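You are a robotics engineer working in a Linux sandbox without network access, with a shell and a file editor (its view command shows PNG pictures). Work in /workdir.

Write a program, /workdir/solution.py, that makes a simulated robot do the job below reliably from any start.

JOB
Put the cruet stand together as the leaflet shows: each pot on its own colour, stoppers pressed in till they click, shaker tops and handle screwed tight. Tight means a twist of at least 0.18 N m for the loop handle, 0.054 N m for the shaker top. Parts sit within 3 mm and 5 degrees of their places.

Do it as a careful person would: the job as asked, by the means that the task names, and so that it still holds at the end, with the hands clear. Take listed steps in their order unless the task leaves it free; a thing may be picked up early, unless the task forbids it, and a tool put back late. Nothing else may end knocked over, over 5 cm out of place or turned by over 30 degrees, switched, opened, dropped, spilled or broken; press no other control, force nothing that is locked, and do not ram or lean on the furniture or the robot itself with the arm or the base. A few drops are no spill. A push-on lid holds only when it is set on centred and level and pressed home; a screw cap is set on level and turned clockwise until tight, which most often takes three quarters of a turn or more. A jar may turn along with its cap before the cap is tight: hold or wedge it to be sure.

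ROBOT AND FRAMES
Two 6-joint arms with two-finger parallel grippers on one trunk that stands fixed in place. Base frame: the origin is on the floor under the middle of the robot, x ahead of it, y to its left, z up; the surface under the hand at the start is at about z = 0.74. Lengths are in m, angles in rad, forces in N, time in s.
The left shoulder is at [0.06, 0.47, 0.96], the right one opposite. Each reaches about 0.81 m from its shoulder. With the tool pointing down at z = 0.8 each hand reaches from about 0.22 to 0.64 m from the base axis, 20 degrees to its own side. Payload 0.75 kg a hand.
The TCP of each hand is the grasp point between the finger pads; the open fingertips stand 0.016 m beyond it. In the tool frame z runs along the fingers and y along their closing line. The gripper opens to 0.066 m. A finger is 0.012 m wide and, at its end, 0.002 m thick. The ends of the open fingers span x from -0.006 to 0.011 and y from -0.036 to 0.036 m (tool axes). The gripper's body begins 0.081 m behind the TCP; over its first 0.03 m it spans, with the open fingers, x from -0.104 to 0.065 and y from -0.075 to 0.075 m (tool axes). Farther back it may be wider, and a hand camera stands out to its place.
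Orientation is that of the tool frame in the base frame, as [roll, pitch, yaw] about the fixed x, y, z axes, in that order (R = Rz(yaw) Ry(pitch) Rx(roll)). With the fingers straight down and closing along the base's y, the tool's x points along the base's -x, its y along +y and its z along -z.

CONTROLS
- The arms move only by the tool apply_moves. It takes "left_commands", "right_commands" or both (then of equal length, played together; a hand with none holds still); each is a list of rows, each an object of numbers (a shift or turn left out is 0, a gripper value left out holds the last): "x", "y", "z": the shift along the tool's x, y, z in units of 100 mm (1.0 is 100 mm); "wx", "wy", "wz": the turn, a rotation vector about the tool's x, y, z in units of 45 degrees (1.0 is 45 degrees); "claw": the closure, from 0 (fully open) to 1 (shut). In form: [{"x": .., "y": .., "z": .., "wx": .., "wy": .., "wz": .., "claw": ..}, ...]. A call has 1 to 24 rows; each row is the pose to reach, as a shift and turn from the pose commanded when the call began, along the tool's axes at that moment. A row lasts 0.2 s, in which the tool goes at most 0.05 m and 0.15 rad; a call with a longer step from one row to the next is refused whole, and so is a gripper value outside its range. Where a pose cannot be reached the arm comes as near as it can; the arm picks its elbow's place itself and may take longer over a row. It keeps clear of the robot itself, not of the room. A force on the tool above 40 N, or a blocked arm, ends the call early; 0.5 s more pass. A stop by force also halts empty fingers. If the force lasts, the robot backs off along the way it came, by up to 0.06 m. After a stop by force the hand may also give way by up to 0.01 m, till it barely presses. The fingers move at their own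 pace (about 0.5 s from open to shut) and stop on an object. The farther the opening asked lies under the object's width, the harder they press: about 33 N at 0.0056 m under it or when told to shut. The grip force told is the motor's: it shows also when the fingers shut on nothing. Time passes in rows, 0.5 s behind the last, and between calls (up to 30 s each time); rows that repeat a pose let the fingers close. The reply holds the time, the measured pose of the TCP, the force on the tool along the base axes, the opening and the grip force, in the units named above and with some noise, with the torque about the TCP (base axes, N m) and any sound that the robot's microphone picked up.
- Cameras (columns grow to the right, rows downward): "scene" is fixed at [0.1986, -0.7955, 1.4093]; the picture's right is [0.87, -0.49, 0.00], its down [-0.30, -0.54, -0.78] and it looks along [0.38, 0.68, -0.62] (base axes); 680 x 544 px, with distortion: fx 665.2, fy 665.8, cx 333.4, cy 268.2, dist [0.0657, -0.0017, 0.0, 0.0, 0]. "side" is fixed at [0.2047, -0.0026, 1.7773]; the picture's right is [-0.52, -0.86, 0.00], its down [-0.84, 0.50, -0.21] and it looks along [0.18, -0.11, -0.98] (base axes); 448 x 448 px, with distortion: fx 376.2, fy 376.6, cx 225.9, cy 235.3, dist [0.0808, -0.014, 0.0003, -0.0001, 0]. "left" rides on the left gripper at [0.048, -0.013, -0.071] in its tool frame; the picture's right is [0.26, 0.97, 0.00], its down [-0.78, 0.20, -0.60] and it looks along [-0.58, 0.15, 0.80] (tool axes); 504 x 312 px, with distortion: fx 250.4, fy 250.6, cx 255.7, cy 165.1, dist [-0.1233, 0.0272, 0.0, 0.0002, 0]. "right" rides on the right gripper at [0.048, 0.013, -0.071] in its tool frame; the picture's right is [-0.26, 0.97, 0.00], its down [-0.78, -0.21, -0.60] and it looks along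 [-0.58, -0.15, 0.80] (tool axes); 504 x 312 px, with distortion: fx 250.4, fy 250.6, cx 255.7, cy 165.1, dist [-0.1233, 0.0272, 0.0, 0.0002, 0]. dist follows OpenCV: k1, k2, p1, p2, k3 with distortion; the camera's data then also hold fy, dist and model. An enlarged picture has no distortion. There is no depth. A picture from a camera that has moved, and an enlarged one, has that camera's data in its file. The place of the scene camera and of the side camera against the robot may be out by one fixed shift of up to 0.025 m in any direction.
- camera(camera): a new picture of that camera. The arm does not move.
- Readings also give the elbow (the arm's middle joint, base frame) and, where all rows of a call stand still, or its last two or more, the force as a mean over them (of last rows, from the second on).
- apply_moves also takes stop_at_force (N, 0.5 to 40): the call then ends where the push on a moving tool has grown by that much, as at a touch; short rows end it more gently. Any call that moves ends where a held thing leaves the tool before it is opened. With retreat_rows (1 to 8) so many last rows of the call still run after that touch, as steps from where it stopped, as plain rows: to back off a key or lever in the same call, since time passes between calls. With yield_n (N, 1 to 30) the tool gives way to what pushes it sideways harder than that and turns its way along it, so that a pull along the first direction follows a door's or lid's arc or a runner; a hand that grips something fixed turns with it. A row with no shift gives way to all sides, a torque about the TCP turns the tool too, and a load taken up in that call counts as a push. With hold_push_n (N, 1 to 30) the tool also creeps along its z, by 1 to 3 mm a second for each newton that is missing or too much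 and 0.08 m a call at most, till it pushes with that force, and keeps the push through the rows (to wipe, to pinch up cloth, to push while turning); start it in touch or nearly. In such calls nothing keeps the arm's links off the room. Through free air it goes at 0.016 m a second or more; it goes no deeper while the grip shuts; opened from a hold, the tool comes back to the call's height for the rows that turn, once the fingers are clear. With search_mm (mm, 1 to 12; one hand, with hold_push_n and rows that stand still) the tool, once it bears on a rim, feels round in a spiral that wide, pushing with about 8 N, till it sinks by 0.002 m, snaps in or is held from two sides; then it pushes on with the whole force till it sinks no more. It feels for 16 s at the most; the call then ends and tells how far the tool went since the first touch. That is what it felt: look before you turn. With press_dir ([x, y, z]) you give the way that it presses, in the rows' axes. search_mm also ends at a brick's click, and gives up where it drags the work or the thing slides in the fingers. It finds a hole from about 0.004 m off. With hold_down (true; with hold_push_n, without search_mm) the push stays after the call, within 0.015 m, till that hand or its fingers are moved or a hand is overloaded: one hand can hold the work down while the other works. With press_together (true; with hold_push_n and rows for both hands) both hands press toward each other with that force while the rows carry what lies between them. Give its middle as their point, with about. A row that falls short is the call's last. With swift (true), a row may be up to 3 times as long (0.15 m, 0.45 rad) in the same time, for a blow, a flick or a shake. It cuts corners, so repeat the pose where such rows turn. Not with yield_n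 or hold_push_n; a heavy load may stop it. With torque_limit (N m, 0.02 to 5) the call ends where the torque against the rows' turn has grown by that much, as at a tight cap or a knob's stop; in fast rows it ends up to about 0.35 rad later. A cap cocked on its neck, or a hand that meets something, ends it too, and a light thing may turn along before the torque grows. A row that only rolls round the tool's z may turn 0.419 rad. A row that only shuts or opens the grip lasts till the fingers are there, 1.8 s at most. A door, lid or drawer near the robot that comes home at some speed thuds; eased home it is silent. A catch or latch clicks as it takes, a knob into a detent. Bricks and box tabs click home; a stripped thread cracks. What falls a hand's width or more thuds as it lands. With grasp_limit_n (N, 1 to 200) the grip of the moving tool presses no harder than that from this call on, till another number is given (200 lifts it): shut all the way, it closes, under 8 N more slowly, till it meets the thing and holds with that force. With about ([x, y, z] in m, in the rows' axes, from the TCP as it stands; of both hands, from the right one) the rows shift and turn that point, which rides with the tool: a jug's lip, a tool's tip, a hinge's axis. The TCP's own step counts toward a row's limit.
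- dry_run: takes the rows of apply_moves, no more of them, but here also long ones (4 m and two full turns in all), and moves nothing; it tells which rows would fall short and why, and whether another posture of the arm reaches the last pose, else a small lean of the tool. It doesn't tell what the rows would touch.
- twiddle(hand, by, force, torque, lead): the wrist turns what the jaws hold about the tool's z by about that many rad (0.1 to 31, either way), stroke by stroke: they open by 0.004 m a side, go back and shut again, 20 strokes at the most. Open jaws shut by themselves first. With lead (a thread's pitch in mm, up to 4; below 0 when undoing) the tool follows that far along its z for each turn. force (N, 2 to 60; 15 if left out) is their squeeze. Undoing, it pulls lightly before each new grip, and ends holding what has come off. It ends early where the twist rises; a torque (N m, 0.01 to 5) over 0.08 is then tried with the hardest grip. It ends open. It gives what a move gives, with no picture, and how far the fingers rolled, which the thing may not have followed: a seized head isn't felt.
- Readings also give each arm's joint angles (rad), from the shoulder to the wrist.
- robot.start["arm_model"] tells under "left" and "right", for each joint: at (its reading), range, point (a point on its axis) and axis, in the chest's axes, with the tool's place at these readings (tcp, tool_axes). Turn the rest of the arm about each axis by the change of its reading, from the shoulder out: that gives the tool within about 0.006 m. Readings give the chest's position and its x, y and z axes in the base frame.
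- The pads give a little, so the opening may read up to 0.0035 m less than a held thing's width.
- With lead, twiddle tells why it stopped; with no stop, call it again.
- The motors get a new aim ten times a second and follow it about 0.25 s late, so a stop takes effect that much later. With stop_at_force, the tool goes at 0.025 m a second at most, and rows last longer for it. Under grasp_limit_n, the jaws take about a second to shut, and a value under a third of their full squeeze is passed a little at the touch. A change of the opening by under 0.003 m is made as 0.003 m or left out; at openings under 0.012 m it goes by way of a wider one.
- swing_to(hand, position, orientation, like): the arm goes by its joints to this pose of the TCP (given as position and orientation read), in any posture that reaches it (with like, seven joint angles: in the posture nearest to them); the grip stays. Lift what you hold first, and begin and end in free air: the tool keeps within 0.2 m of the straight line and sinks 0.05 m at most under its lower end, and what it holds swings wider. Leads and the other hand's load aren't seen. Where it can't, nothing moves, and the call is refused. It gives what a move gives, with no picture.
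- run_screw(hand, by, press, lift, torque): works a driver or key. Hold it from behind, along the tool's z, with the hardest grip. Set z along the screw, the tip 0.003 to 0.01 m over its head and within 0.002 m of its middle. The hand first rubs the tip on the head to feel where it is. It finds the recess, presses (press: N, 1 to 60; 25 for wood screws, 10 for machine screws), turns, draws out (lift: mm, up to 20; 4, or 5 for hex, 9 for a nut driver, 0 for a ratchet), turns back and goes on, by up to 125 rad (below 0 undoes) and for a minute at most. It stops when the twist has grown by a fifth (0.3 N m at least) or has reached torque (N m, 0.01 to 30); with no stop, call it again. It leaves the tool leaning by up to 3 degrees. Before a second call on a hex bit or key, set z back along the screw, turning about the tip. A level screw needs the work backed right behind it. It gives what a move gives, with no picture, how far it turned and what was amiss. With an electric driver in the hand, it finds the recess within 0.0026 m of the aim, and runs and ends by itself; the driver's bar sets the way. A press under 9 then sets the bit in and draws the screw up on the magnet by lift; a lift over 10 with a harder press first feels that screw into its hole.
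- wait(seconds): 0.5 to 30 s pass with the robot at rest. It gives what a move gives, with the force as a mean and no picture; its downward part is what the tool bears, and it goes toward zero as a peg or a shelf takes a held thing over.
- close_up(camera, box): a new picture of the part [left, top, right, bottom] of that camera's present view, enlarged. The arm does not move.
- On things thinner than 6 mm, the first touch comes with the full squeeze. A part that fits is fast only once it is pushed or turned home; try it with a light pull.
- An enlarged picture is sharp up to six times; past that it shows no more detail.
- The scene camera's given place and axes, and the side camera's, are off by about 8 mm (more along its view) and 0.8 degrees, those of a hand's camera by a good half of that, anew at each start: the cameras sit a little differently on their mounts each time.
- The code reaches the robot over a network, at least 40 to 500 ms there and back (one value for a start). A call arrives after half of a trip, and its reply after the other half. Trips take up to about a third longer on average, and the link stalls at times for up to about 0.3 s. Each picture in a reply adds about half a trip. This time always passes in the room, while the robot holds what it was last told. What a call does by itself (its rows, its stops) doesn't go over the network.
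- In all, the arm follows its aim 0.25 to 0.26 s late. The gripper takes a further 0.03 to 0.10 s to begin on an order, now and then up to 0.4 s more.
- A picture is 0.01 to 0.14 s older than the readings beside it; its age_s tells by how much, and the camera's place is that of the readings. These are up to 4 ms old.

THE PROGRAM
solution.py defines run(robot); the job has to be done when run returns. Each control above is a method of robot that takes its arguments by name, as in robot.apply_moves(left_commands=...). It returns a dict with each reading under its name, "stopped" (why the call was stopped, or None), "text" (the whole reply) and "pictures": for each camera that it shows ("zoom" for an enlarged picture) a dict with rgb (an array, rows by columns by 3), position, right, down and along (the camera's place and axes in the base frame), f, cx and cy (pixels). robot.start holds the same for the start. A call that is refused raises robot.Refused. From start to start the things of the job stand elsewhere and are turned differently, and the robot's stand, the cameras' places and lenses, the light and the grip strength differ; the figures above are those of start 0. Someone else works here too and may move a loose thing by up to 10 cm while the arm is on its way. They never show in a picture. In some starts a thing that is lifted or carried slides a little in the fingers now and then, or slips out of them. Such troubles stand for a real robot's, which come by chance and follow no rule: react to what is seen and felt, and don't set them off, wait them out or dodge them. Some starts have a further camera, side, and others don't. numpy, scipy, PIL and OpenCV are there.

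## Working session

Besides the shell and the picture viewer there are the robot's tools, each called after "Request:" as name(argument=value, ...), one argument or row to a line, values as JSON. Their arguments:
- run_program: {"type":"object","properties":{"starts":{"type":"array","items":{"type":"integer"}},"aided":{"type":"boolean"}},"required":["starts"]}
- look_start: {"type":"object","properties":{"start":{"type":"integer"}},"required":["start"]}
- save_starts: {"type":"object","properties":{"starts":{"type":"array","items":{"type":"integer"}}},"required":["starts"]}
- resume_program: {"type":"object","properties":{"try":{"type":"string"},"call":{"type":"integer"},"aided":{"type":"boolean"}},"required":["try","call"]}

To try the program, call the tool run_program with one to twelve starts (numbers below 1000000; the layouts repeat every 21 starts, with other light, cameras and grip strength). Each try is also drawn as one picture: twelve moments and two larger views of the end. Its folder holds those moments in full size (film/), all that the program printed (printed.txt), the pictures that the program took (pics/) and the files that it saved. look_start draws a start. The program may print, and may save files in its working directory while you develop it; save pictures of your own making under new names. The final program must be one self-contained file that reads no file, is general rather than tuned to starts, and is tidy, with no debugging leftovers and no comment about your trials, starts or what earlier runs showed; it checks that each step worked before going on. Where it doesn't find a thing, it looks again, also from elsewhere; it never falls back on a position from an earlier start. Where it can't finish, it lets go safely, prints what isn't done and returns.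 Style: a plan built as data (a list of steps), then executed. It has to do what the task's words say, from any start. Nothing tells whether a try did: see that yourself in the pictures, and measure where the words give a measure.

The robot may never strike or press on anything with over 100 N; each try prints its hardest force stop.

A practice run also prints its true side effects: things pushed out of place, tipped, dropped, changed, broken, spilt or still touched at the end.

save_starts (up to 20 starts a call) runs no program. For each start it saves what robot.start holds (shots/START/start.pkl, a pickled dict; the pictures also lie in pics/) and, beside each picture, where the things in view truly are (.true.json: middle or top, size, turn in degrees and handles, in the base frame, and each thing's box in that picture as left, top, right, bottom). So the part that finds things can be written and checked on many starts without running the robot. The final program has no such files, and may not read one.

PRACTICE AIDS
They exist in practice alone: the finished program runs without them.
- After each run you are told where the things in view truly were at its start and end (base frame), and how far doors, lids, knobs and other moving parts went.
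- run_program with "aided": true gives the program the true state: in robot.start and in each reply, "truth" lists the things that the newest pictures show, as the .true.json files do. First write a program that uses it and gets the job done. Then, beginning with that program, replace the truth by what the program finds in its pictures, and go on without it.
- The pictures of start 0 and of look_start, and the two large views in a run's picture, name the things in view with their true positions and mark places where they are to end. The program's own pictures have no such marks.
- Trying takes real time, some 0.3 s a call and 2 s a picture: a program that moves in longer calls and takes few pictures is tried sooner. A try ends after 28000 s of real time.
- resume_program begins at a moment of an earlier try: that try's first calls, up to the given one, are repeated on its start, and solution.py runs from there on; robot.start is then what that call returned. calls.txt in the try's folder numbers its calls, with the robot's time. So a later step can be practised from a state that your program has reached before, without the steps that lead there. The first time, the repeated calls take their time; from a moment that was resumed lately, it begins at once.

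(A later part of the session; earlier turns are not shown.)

View /workdir/tmp/m.png

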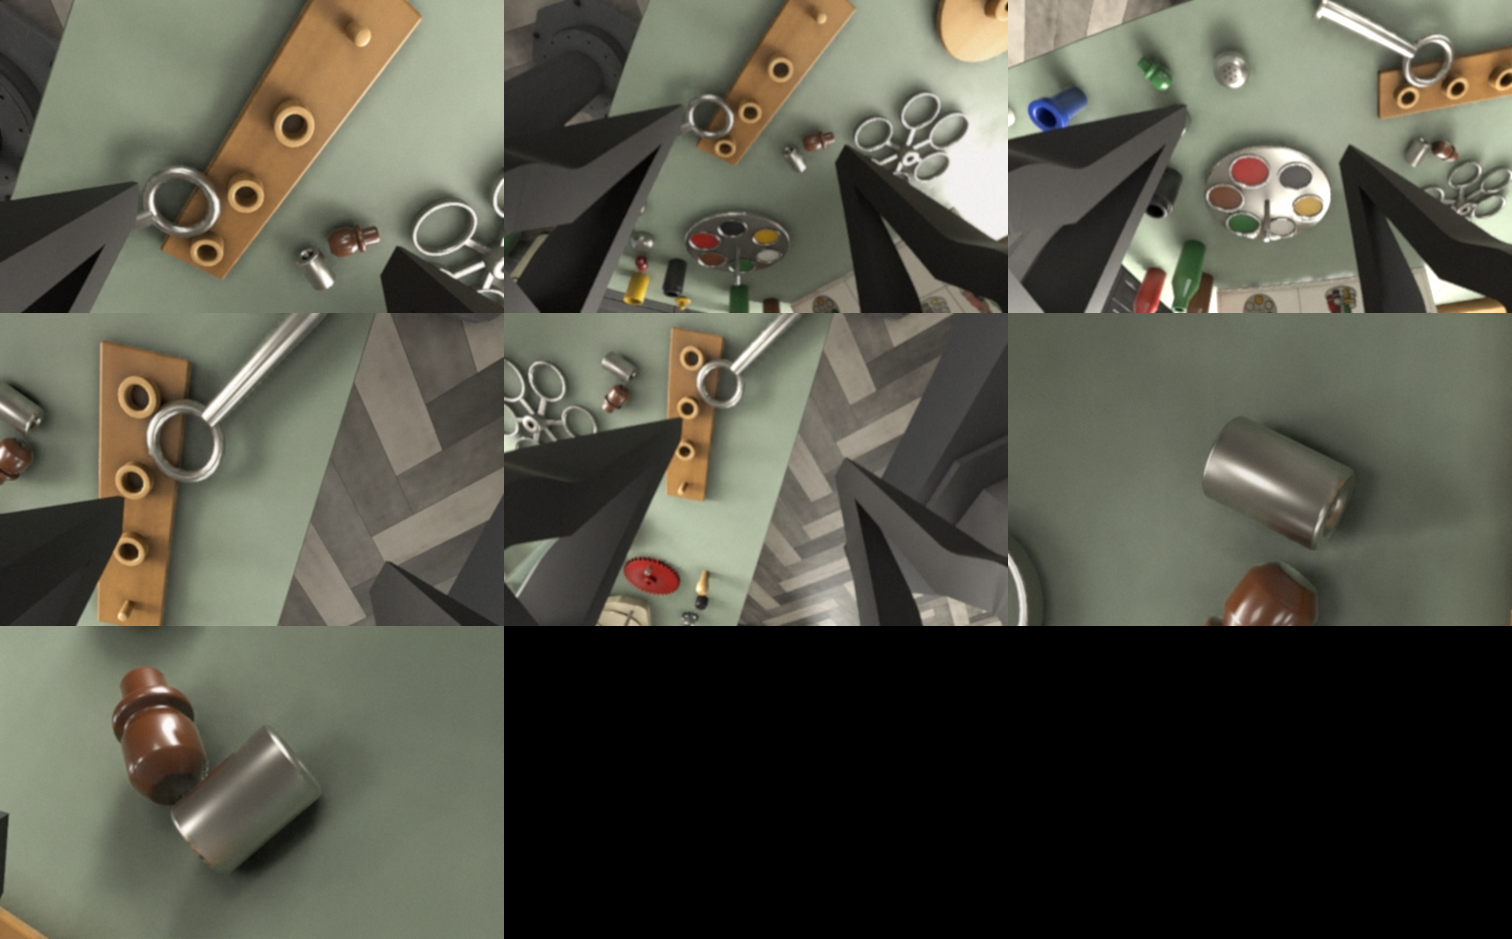

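```bash
cd /workdir; ls; ls tmp | head -100; wc -l src/*.py
```

```text
__pycache__
dev
pics
runs
shots
solution.py
src
start0
tmp
C_a.pkl
C_b.pkl
a.txt
b.txt
bird_21.png
bird_22.png
bird_23.png
bird_24.png
bird_25.png
bird_26.png
bird_27.png
bird_28.png
bird_29.png
bird_30.png
bird_31.png
bird_32.png
bird_33.png
bird_34.png
bird_35.png
bird_36.png
bird_37.png
bird_38.png
bird_39.png
bird_40.png
bird_41.png
cal3_a.pkl
cal3_b.pkl
cams.pkl
check_build.py
det_21.pkl
det_21.txt
det_22.pkl
det_22.txt
det_23.pkl
det_23.txt
det_24.pkl
det_24.txt
det_25.pkl
det_25.txt
det_26.pkl
det_26.txt
det_27.pkl
det_27.txt
det_28.pkl
det_28.txt
det_29.pkl
det_29.txt
det_30.pkl
det_30.txt
det_31.pkl
det_31.txt
det_32.pkl
det_32.txt
det_33.pkl
det_33.txt
det_34.pkl
det_34.txt
det_35.pkl
det_35.txt
det_36.pkl
det_36.txt
det_37.pkl
det_37.txt
det_38.pkl
det_38.txt
det_39.pkl
det_39.txt
det_40.pkl
det_40.txt
det_41.pkl
det_41.txt
det_old
e1.py
e2.py
e3.py
e4.py
e40.py
e41.py
e42.py
final.py
final_032.py
fr.py
g1.py
g2.py
hc.pkl
ins.py
lay.py
leaf.png
m.png
m2.png
o.txt
o1.txt
o2.txt
or0.png
or1.png
ortho.py
ov.py
parts.png
probes.py
q.py
   154 src/a_math.py
   193 src/b_arm.py
   187 src/c_shape.py
   370 src/d_view.py
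   136 src/e_plan.py
   145 src/f_bench.py
   369 src/f_scout.py
   493 src/g_hands.py
   390 src/h_job.py
  2437 total
```

```bash
cd /workdir; cp tmp/final_032.py solution.py; cat src/f_scout.py
```

```text
from f_bench import *

# ------------------------------------------------------------------- finding

# The postures from which each hand looks over the table, as arguments of station().
STATIONS = ((0.25, 15, 1.08, 0, 0), (0.45, 60, 1.05, 0, 55), (0.58, 52, 1.0, 30, 140), (0.6, 15, 1.0, 30, 140),
            (0.42, 35, 1.02, 30, 140))
LYING = ('stopper', 'handle')
# Large things are looked for first, so that their parts are not taken for small ones.
WAVES = (('rest', 'gallery', 'cruet'), ('shaker', 'crock', 'liner', 'lid', 'collar', 'top', 'handle'), ('stopper',))


def lies(T):
    return 0.3 < lean(T) < 2.8


def level(T, shape):
    """The pose nearest to T in which the shape rests on the bare table."""
    rest = min(shape.rests(), key=lambda rest: abs(lean(rest) - lean(T)))
    flat = pose((*carry(T, shape.middle[None])[0, :2], TABLE), EZ * heading(T[:3, 2 if lies(T) else 0])) @ rest
    roll = heading((np.linalg.inv(flat) @ T)[:3, 0])
    return flat @ spin(EZ, roll if shape.round else np.pi * round(roll / np.pi))


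def propped(T, shape, rest):
    """The pose in which the shape comes to lie where T is, with the wooden rest under a part of it."""
    for _ in range(2):
        points, middle = carry(T, shape.points), carry(T, shape.middle[None])[0]
        local = carry(np.linalg.inv(rest.pose), points) / MM
        ground = BOARD[0, 2] * (np.abs(local[:, :2]) < BOARD[0, :2] - 1).all(1)
        for x, radius, height in KNOBS:
            ground[np.hypot(local[:, 0] - x, local[:, 1]) < radius - 1] = height
        planes = ConvexHull(np.c_[(points - middle)[:, :2], TABLE + ground * MM - points[:, 2]]).equations
        planes = planes[planes[:, 2] >= min(0.7, planes[:, 2].max())]
        a, b, _, d = max(planes / planes[:, 2:3], key=lambda plane: plane[3])
        T = pose(middle - d * EZ, (-b, a, 0)) @ pose(-middle) @ T
    return T


def attitudes(kind, upset):
    """For each way in which a kind may lie, its poses over the origin.

    With upset at 0 that is the usual way, at 1 any way that it rests in, at 2 also leaning on something."""
    shape = SHAPES[kind]
    rests = [rest for rest in shape.rests() if (lies(rest) if kind in LYING else lean(rest) < 0.3)
             or upset and (kind != 'collar' or lies(rest))]
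    if upset > 1 and not shape.flat:
        rests += [shape.leaning(angle * DEG) for angle in (20, 37, 55, 72, 90, 108, 130, 155)]
    for rest in rests:
        span = 2 * np.pi if lies(rest) or kind == 'rest' else np.pi / 3 if kind in ('base', 'gallery') else 0
        count = int(span * shape.radius / (5.5 * MM)) + 1
        yield spin(EZ, np.arange(count) * span / count) @ rest


def seen_as(thing, T):
    return thing.shape.polished() if thing.kind == 'top' or thing.kind == 'handle' and lies(T) else thing.shape


def guises(thing):
    return [thing.shape] + [thing.shape.polished()] * (thing.kind in ('top', 'handle'))


def standout(views, shape, poses, colour):
    """How much more of this colour the shape has at each pose than the table round it."""
    halo = carry(poses, shape.middle[None]) + spin(EZ, AZIMUTHS[::4])[:, :3, 0] * (shape.radius + 0.008)
    around_it = 0 if colour in ('metal', 'white') else tinted(views, halo, colour).mean(-1)
    return tinted(views, carry(poses, shape.core), colour).mean(-1) - 0.6 * around_it


class Scout(Bench):
    """Finding the things, and the arms' own errors."""

    def survey(self):
        """Look over the whole table with both hand cameras, and find every thing."""
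        views = []
        self.forget()
        for arm in self.arms:
            arm.jaws(OPEN)
            arm.lift(max(0, 1.02 - arm.tool[2, 3]), 0.04)
            arm.follow(station(arm, *PARKED))
        for arm in self.arms:
            for place in STATIONS:
                arm.follow(station(arm, *place))
                views += [self.wide(arm), self.zoom(arm, (0, 0, 252, 156)), self.zoom(arm, (252, 0, 504, 156))]
            arm.follow(station(arm, *PARKED))
        views += self.calibrate(self.spot_base(views[::3]))
        self.identify([view.refresh() for view in views])
        self.adjust(views)
        self.fence()
        self.search([thing.middle for thing in self.standing()], views)
        self.fence()

    def spot_base(self, views, least=0.08):
        """The base's rough pose, from whichever single picture shows it best."""
        shape, found = self.base.shape, []
        wells = np.array([np.add(around(k), (0, 0, 14)) for k in range(6)]) * MM
        for pot in self.standing():
            if pot.fitted and pot.guide.kind == 'gallery':
                wells[WELLS.index(pot.colour)] += pot.shape.middle
        for view in views:
            for score, T in zip(*Atlas([view], 3 * MM).peaks(shape, next(attitudes('base', 0))[::2], 3)):
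                match = np.array([tinted([view], carry(T, wells), colour) for colour in WELLS])
                for k in range(6):
                    found.append((score * np.roll(match, -k, 1).diagonal().mean(), T @ spin(EZ, k * np.pi / 3)))
        log('base', *sorted((round(float(s), 2) for s, _ in found), reverse=True)[:8])
        score, T = max(found, key=lambda entry: entry[0])
        if score < least:
            raise Trouble('the base is not to be seen')
        return T

    def calibrate(self, T):
        """Find both arms' errors from pictures of the base, taken in very different postures."""
        self.base.pose, self.back = T, T[0, 3] + 0.1
        shape, spot, views = self.base.shape, Spot(T, (0.05, 0.05, 0.3 * MM, 0.002, 0.002, 0.2)), []
        for arm in self.arms:
            qs, _ = self.viewpoints(arm, T[:3, 3] + 0.017 * EZ, 0.3, 4000)
            tools = arm.place(qs)
            qs = qs[(tools[:, 2, 3] > 0.9) & (tools[:, 0, 3] < T[0, 3] - 0.03) & (np.abs(qs[:, 3]) < 1.4)]
            if len(qs) < 6:
                raise Trouble('the %s hand cannot get a view of the base' % arm.side)
            chosen = [qs[:, 5].argmax()]
            while len(chosen) < 6:
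                unlike = np.linalg.norm((qs[:, None] - qs[chosen]) * (3, 1, 1, 1.5, 1.5, 1), axis=2)
                chosen.append(unlike.min(1).argmax())
            for count, q in enumerate(sorted(qs[chosen], key=lambda q: q[5])):
                self.go(arm, q)
                reach = 0.032 / (1 + count) ** 0.7
                start = spot.pose if count else self.spot_base([self.wide(arm)])
                views.append(self.photo(arm, carry(start, shape.skin), reach))
                doubt = leeway(start, start, reach / MM / 2, reach / MM / 10)
                turns = AZIMUTHS[:5] * 0.4 - 8 * DEG if count < 2 else np.zeros(1)
                start = slide(views[-1], shape, start @ spin(EZ, turns), doubt, 0.04)[0][1]
                fit = Fit(views[-1], shape, Fit(views[-1], shape, start, doubt, reach=5 * MM).pose, doubt, prior=start)
                self.rig.add(spot, fit)
                self.rig.solve()
            self.park(arm)
        for _ in range(2):
            self.rig.sights = []
            fits = [Fit(view.refresh(), shape, spot.pose, leeway(T, T, 4, 0.7), reach=2 * MM) for view in views]
            for fit in fits:
                self.rig.add(spot, fit)
            self.rig.solve()
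        log('calibrate', np.array([fit.support for fit in fits]), self.rig.misfit, spot.pose[:3, 3], *[a.errors / np.r_[[DEG] * 6, [MM] * 6, [DEG] * 3] for a in self.arms])
        if sum(fit.support < 0.3 or misfit > 40 for fit, misfit in zip(fits, self.rig.misfit)) > 1:
            raise Trouble('the pictures of the base do not agree')
        self.base.pose = spot.pose
        return views

    def adjust(self, views):
        """Sharpen the arms' errors with all the standing things, and then the things' poses."""
        self.rig.sights, spots = [], {}
        for thing in self.standing():
            if not lies(thing.pose):
                T, shape = level(thing.pose, thing.shape), seen_as(thing, thing.pose)
                spots[thing] = Spot(T, (0.05, 0.05, 0.3 * MM, 0.002, 0.002, 0.1))
                others, doubt = self.others(None, thing), leeway(T, T, (3, 3, 2), 0.5)
                for view in views:
                    if view.focal[0] > 300 and view.clear(view.project(thing.middle), 15):
                        for _, start in slide(view, shape, [T], doubt, 4 * MM, others):
                            fit = Fit(view, shape, start, doubt, others, reach=2 * MM)
                            if fit.share > 0.6 and fit.support > 0.4:
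                                self.rig.add(spots[thing], fit)
        self.rig.solve(3)
        views = [view.refresh() for view in views]
        for thing in self.standing():
            if thing in spots:
                thing.pose = spots[thing].pose
            else:
                thing.pose = self.examine(views, thing, level(thing.pose, thing.shape))[0]

    def search(self, clues, views=(), fallen=False):
        """Look from ever new places, nearest the clues first, till every thing is known beyond doubt."""
        views, sought = list(views), [thing for thing in self.things.values() if thing.pose is None or thing.doubtful]
        places = block(np.arange(230, 800, 25), np.arange(-700, 701, 25), (1000 * TABLE + 15,))
        likely = np.exp(-np.linalg.norm((places[:, None] - clues)[..., :2], axis=2).min(1) / 0.07)
        checked = np.full((1, 3), np.inf)
        for turn in range(7):
            doubtful = [thing for thing in sought if thing.pose is not None and thing.doubtful]
            fresh = [thing for thing in doubtful if np.linalg.norm(checked - thing.middle, axis=1).min() > 0.02]
            log('search', turn, 'missing', [t.name for t in self.missing()], 'doubtful', [(t.name, round(t.sup, 2), t in fresh) for t in doubtful])
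            if not (fresh or self.missing() or doubtful and turn < 2):
                break
            for arm in self.arms:
                if arm.gap < 0.05 and room(carry(arm.tool, hand_skin(OPEN)[0]), 0, self.solids()) > 0.01:
                    arm.jaws(OPEN)
            for thing in fresh:
                checked = np.vstack([checked, thing.middle])
                views += self.close_views(thing)
            for _ in range(2 if self.missing() or not fresh else 0):
                wanted = likely * np.exp(-sum(np.minimum(view.merit(places), 1) for view in views))
                near = np.linalg.norm(places - places[wanted.argmax()], axis=1) < 0.09
                arm = self.vantage(places[near], wanted[near], views[-1:])
                views += [self.photo(arm, places[near], 0.02), self.wide(arm)]
            for thing in sought:
                thing.pose = None if thing.doubtful else thing.pose
            self.identify(views, fallen * (1 + (turn > 0)), checked)
        for thing in sought:
            thing.doubtful = False
        if self.missing():
            raise Trouble('the %s is nowhere to be seen' % self.missing()[0].name)

    def vantage(self, places, wanted, earlier):
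        """Bring a camera to where it sees most of the wanted places, away from the earlier views; returns its arm."""
        others, options = self.others(None), []
        for arm in self.arms:
            qs, costs = self.viewpoints(arm, places.mean(0), 0.2 + 0.7 * np.ptp(places, axis=0).max() ** 1.2)
            for q, cost in zip(qs[:20], costs):
                lens = View(arm.first_picture, arm, q - arm.offset)
                seen = lens.merit(places) * lens.unhidden(places + 0.012 * unit(lens.eye - places), others)
                fresh = min([1] + [np.linalg.norm(view.eye - lens.eye) / 0.15 for view in earlier])
                options.append((np.sum(wanted * seen) * fresh / (4 + cost + 0.3 * np.abs(q - arm.q).max()), arm, q))
        for _, arm, q in sorted(options, key=lambda option: -option[0])[:6]:
            try:
                self.way(arm, q)
            except Trouble:
                continue
            self.make_way(arm)
            self.go(arm, q)
            return arm
        raise Trouble('there is no place to look from')

    def close_views(self, thing, border=0.02):
        """Enlarged pictures of a thing from two sides."""
        views, core = [], carry(thing.pose, thing.shape.core)
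        for _ in range(2):
            views.append(self.photo(self.vantage(core, 1, views), core, border))
        return views

    def inspect(self, thing, lifts=(0,)):
        """The pose and support of a thing that is about where it is thought to be, tipped, or a lift higher."""
        views, others, middle, found = self.close_views(thing), self.others(None, thing), pose(thing.middle), []
        yaws = np.zeros(1) if thing.shape.round else np.arange(-40, 41, 20 if thing.kind == 'handle' else 8) * DEG
        upright = [T for lift in lifts for T in raised(thing.pose, lift) @ spin(EZ, yaws)]
        tips = pose(turn=[around(i, 10 * DEG) for i in range(6)] + [around(i / 2, 20 * DEG) for i in range(12)])
        tipped = list(middle @ tips @ np.linalg.inv(middle) @ raised(thing.pose, lifts[-1] / 2))
        for shape in guises(thing):
            slid = [slide(view, shape, upright + tipped, leeway(thing.pose, middle, (5, 5, 0.5), 0.1), 9 * MM, others)
                    for view in views]
            for T in upright + [T for best in slid for _, T in best[:3]]:
                found.append((*triangulate(views, shape, T, leeway(T, middle, 2.5, (2, 2, 10)), others), shape))
        T, support, shape = max(found, key=lambda entry: entry[1])
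        T, support = self.vetted(views, thing, T, support)
        log('inspect', thing.name, '%.2f' % support, 'P' * shape.shiny, (T - thing.pose)[:3, 3] * 1e3, gap_between(thing.pose, T)[3:] / DEG)
        [self.note(view, thing, T, shape, prior=thing.pose, how='inspect') for view in views]  # dev
        return T, support

    def vetted(self, views, thing, T, support):
        """A fit's pose and support, tested against the two ways in which an outline can fit and still be wrong.

        A thing on a neck may be gone and leave only the neck's edges, and a tumbled thing may lie end for end."""
        def evidence(thing, T, others):
            doubt = leeway(T, pose(carry(T, thing.shape.middle[None])[0]), 2, 2)
            fits = [Fit(view, seen_as(thing, T), T, doubt, others) for view in views]
            return np.mean([(fit.support - 0.45) * fit.length for fit in fits])

        guide, turned = thing.guide, T @ pose(2 * thing.shape.middle, np.pi * EY)
        others = self.others(None, thing, guide)
        if guide and guide.shape.round and guide.fitted and np.linalg.norm((T - thing.seat)[:3, 3]) < 0.008:
            bare = evidence(guide, guide.pose, others) - evidence(guide, guide.pose, others + [(thing.shape, T)])
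            log('    bare %.0f' % bare)
            if bare > 8 + 80 * max(0, support - 0.6):
                return T, 0
        if thing.strayed and thing.shape.round and thing.kind != 'collar':
            others = self.others(views[0].arm, thing)
            log('    either way %.0f %.0f' % (evidence(thing, T, others), evidence(thing, turned, others)))
            if evidence(thing, turned, others) > max(evidence(thing, T, others), 0) + 5:
                return turned, support
        return T, support

    def facing(self, gallery):
        """The gallery's pose, after its wide rings have been told from its narrow ones in two close pictures."""
        views, others = self.close_views(gallery, 0.01), self.others(None, gallery)
        turns = gallery.pose @ spin(EZ, AZIMUTHS[::6])
        supports = [triangulate(views, gallery.shape, T, leeway(T, T, 1.5, (0.5, 0.5, 2)), others)[1] for T in turns]
        log('facing', np.array(supports))
        return turns[np.argmax(supports)]

    def find_base(self):
        """Find the base anew, and with it all that is fitted on it."""
        base, views = self.base, []
        for _ in range(2):
            arm = self.vantage(base.skin, 1, views)
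            views += [self.photo(arm, base.skin, 0.02), self.wide(arm)]
        found, built_on = [], self.things['collar'].fitted
        for T in [self.spot_base(views[1::2], 0 if built_on else 0.08), base.pose][:1 + built_on]:
            self.shift_stand(T)
            T, support = triangulate(views, base.shape, T, leeway(T, T, (5, 5, 0.3), (0.1, 0.1, 4)),
                                     self.others(None, base), (6 * MM, 3 * MM, 2 * MM))
            found.append((support + 0.05 * len(found), T))
        support, T = max(found, key=lambda entry: entry[0])
        log('find_base', support, T[:3, 3], heading(T[:3, 0]) / DEG)
        if support < 0.3:
            raise Lost(base)
        self.shift_stand(level(T, base.shape))

    def shift_stand(self, T):
        shift = T @ np.linalg.inv(self.base.pose)
        for thing in self.standing():
            if thing.fitted or thing is self.base:
                thing.pose = shift @ thing.pose

    def identify(self, views, upset=0, checked=()):
        """Give a pose to each missing thing that the pictures show; more is asked at places seen from close by."""
        atlas = Atlas(views)
        for wave in WAVES:
            found = []
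            for kind in wave:
                things = [thing for thing in self.missing() if thing.kind == kind]
                for poses in attitudes(kind, upset) if things else ():
                    found += self.candidates(views, things, *atlas.peaks(SHAPES[kind], poses, 300))
            for merit, thing, T in sorted(found, key=lambda entry: -entry[0]):
                points = carry(T, np.vstack([thing.shape.skin, thing.shape.core]))
                close = any(np.linalg.norm(place - points.mean(0)) < 0.03 for place in checked)
                least = 0.2 if thing.kind == 'handle' else 0.38 if close and thing.colour != 'metal' else 0.27
                if thing.pose is None and merit > least and self.vacant(points):
                    thing.pose, thing.doubtful = T, merit < 0.43
                    thing.sup = merit; log('  found', thing.name, '%.2f' % merit, thing.middle * 1e3, '%.0f' % (lean(T) / DEG))  # dev

    def candidates(self, views, things, scores, poses):
        """Merit, thing and pose for the likeliest places of these things, which are all of one kind."""
        shape, picks, found = things[0].shape, set(), []
        footprints = carry(poses, shape.core)[:, :, None] * (1, 1, 0)
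        free = self.vacant(footprints, *[self.things['rest']] * (things[0].kind in LYING)).mean(1) > 0.7
        for thing in things:
            ranks = scores * free * standout(views, shape, poses, thing.colour)
            picks |= {k for k in np.argsort(-ranks)[:4 + len(things)] if ranks[k] > 0.3 * ranks.max()}
        for k in picks:
            T, support = self.examine(views, things[0], poses[k])
            for thing in things:
                found.append((support * tinted(views, carry(T, shape.core), thing.colour).mean() ** 0.5, thing, T))
        return found

    def vacant(self, points, *skip):
        """Whether each set of points lies neither in nor under a known thing."""
        lifted = np.maximum(points, (-9, -9, TABLE + 3.6 * MM))
        return room(lifted, 0, self.solids(*skip)) > -2.5 * MM

    def examine(self, views, thing, T):
        """Fit a thing that seems to be at T in the pictures that show it best; returns its pose and support."""
        shape, others, rest = seen_as(thing, T), self.others(None, thing), self.things['rest']
        skin = carry(T, shape.skin)
        merits = [np.mean(view.merit(skin) * view.unhidden(skin, others)) for view in views]
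        chosen = []
        for k in np.argsort(merits)[::-1]:
            if merits[k] > 0.15 * max(merits) and all(np.linalg.norm(views[k].eye - v.eye) > 0.02 for v in chosen):
                chosen.append(views[k])
        middle = pose(carry(T, shape.middle[None])[0])
        starts = T @ spin(EZ, AZIMUTHS[::6]) if thing.kind == 'gallery' else [T]
        shifts, turns = (3, 3, 0.7), (1, 1, 2 if thing.kind in ('gallery', 'rest') else 0.1)
        if lies(T) and chosen:
            yaws = AZIMUTHS[::2] if shape.radius < 0.04 else np.array([0, -5, 5, -10, 10]) * DEG
            starts, turns = list(middle @ spin(EZ, yaws) @ np.linalg.inv(middle) @ T), (2, 2, 8)
            if abs(lean(T) - lean(level(T, shape))) > 8 * DEG:
                shifts, turns = 3, 8
            on_rest = rest.pose is not None and room(skin[None], 0, solids_of(rest.shape, rest.pose)) < 6 * MM
            if on_rest:
                slopes = pose(shape.middle, np.array([-40, -20, 20, 40] * shape.round)[:, None] * DEG * EY)
                starts += [propped(start, shape, rest) for start in starts] + [
                    raised(start @ slope @ pose(-shape.middle), 5 * MM) for start in starts for slope in slopes]
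            slid = slide(chosen[0], shape, starts, leeway(T, middle, (5, 5, 0.1), 0.1), 0.012, others)
            starts = [start for _, start in slid[:5]] or [T]
            if on_rest:
                rolls = spin(EZ, np.array([0] if shape.round else [0, -0.3, 0.3]))
                starts, turns = [T for start in starts for T in propped(start, shape, rest) @ rolls], 6
        found = []
        for start in starts:
            doubt = leeway(start, pose(carry(start, shape.middle[None])[0]), shifts, turns)
            found.append(triangulate(chosen[:3], shape, start, doubt, others))
        return max(found, key=lambda entry: entry[1])
```

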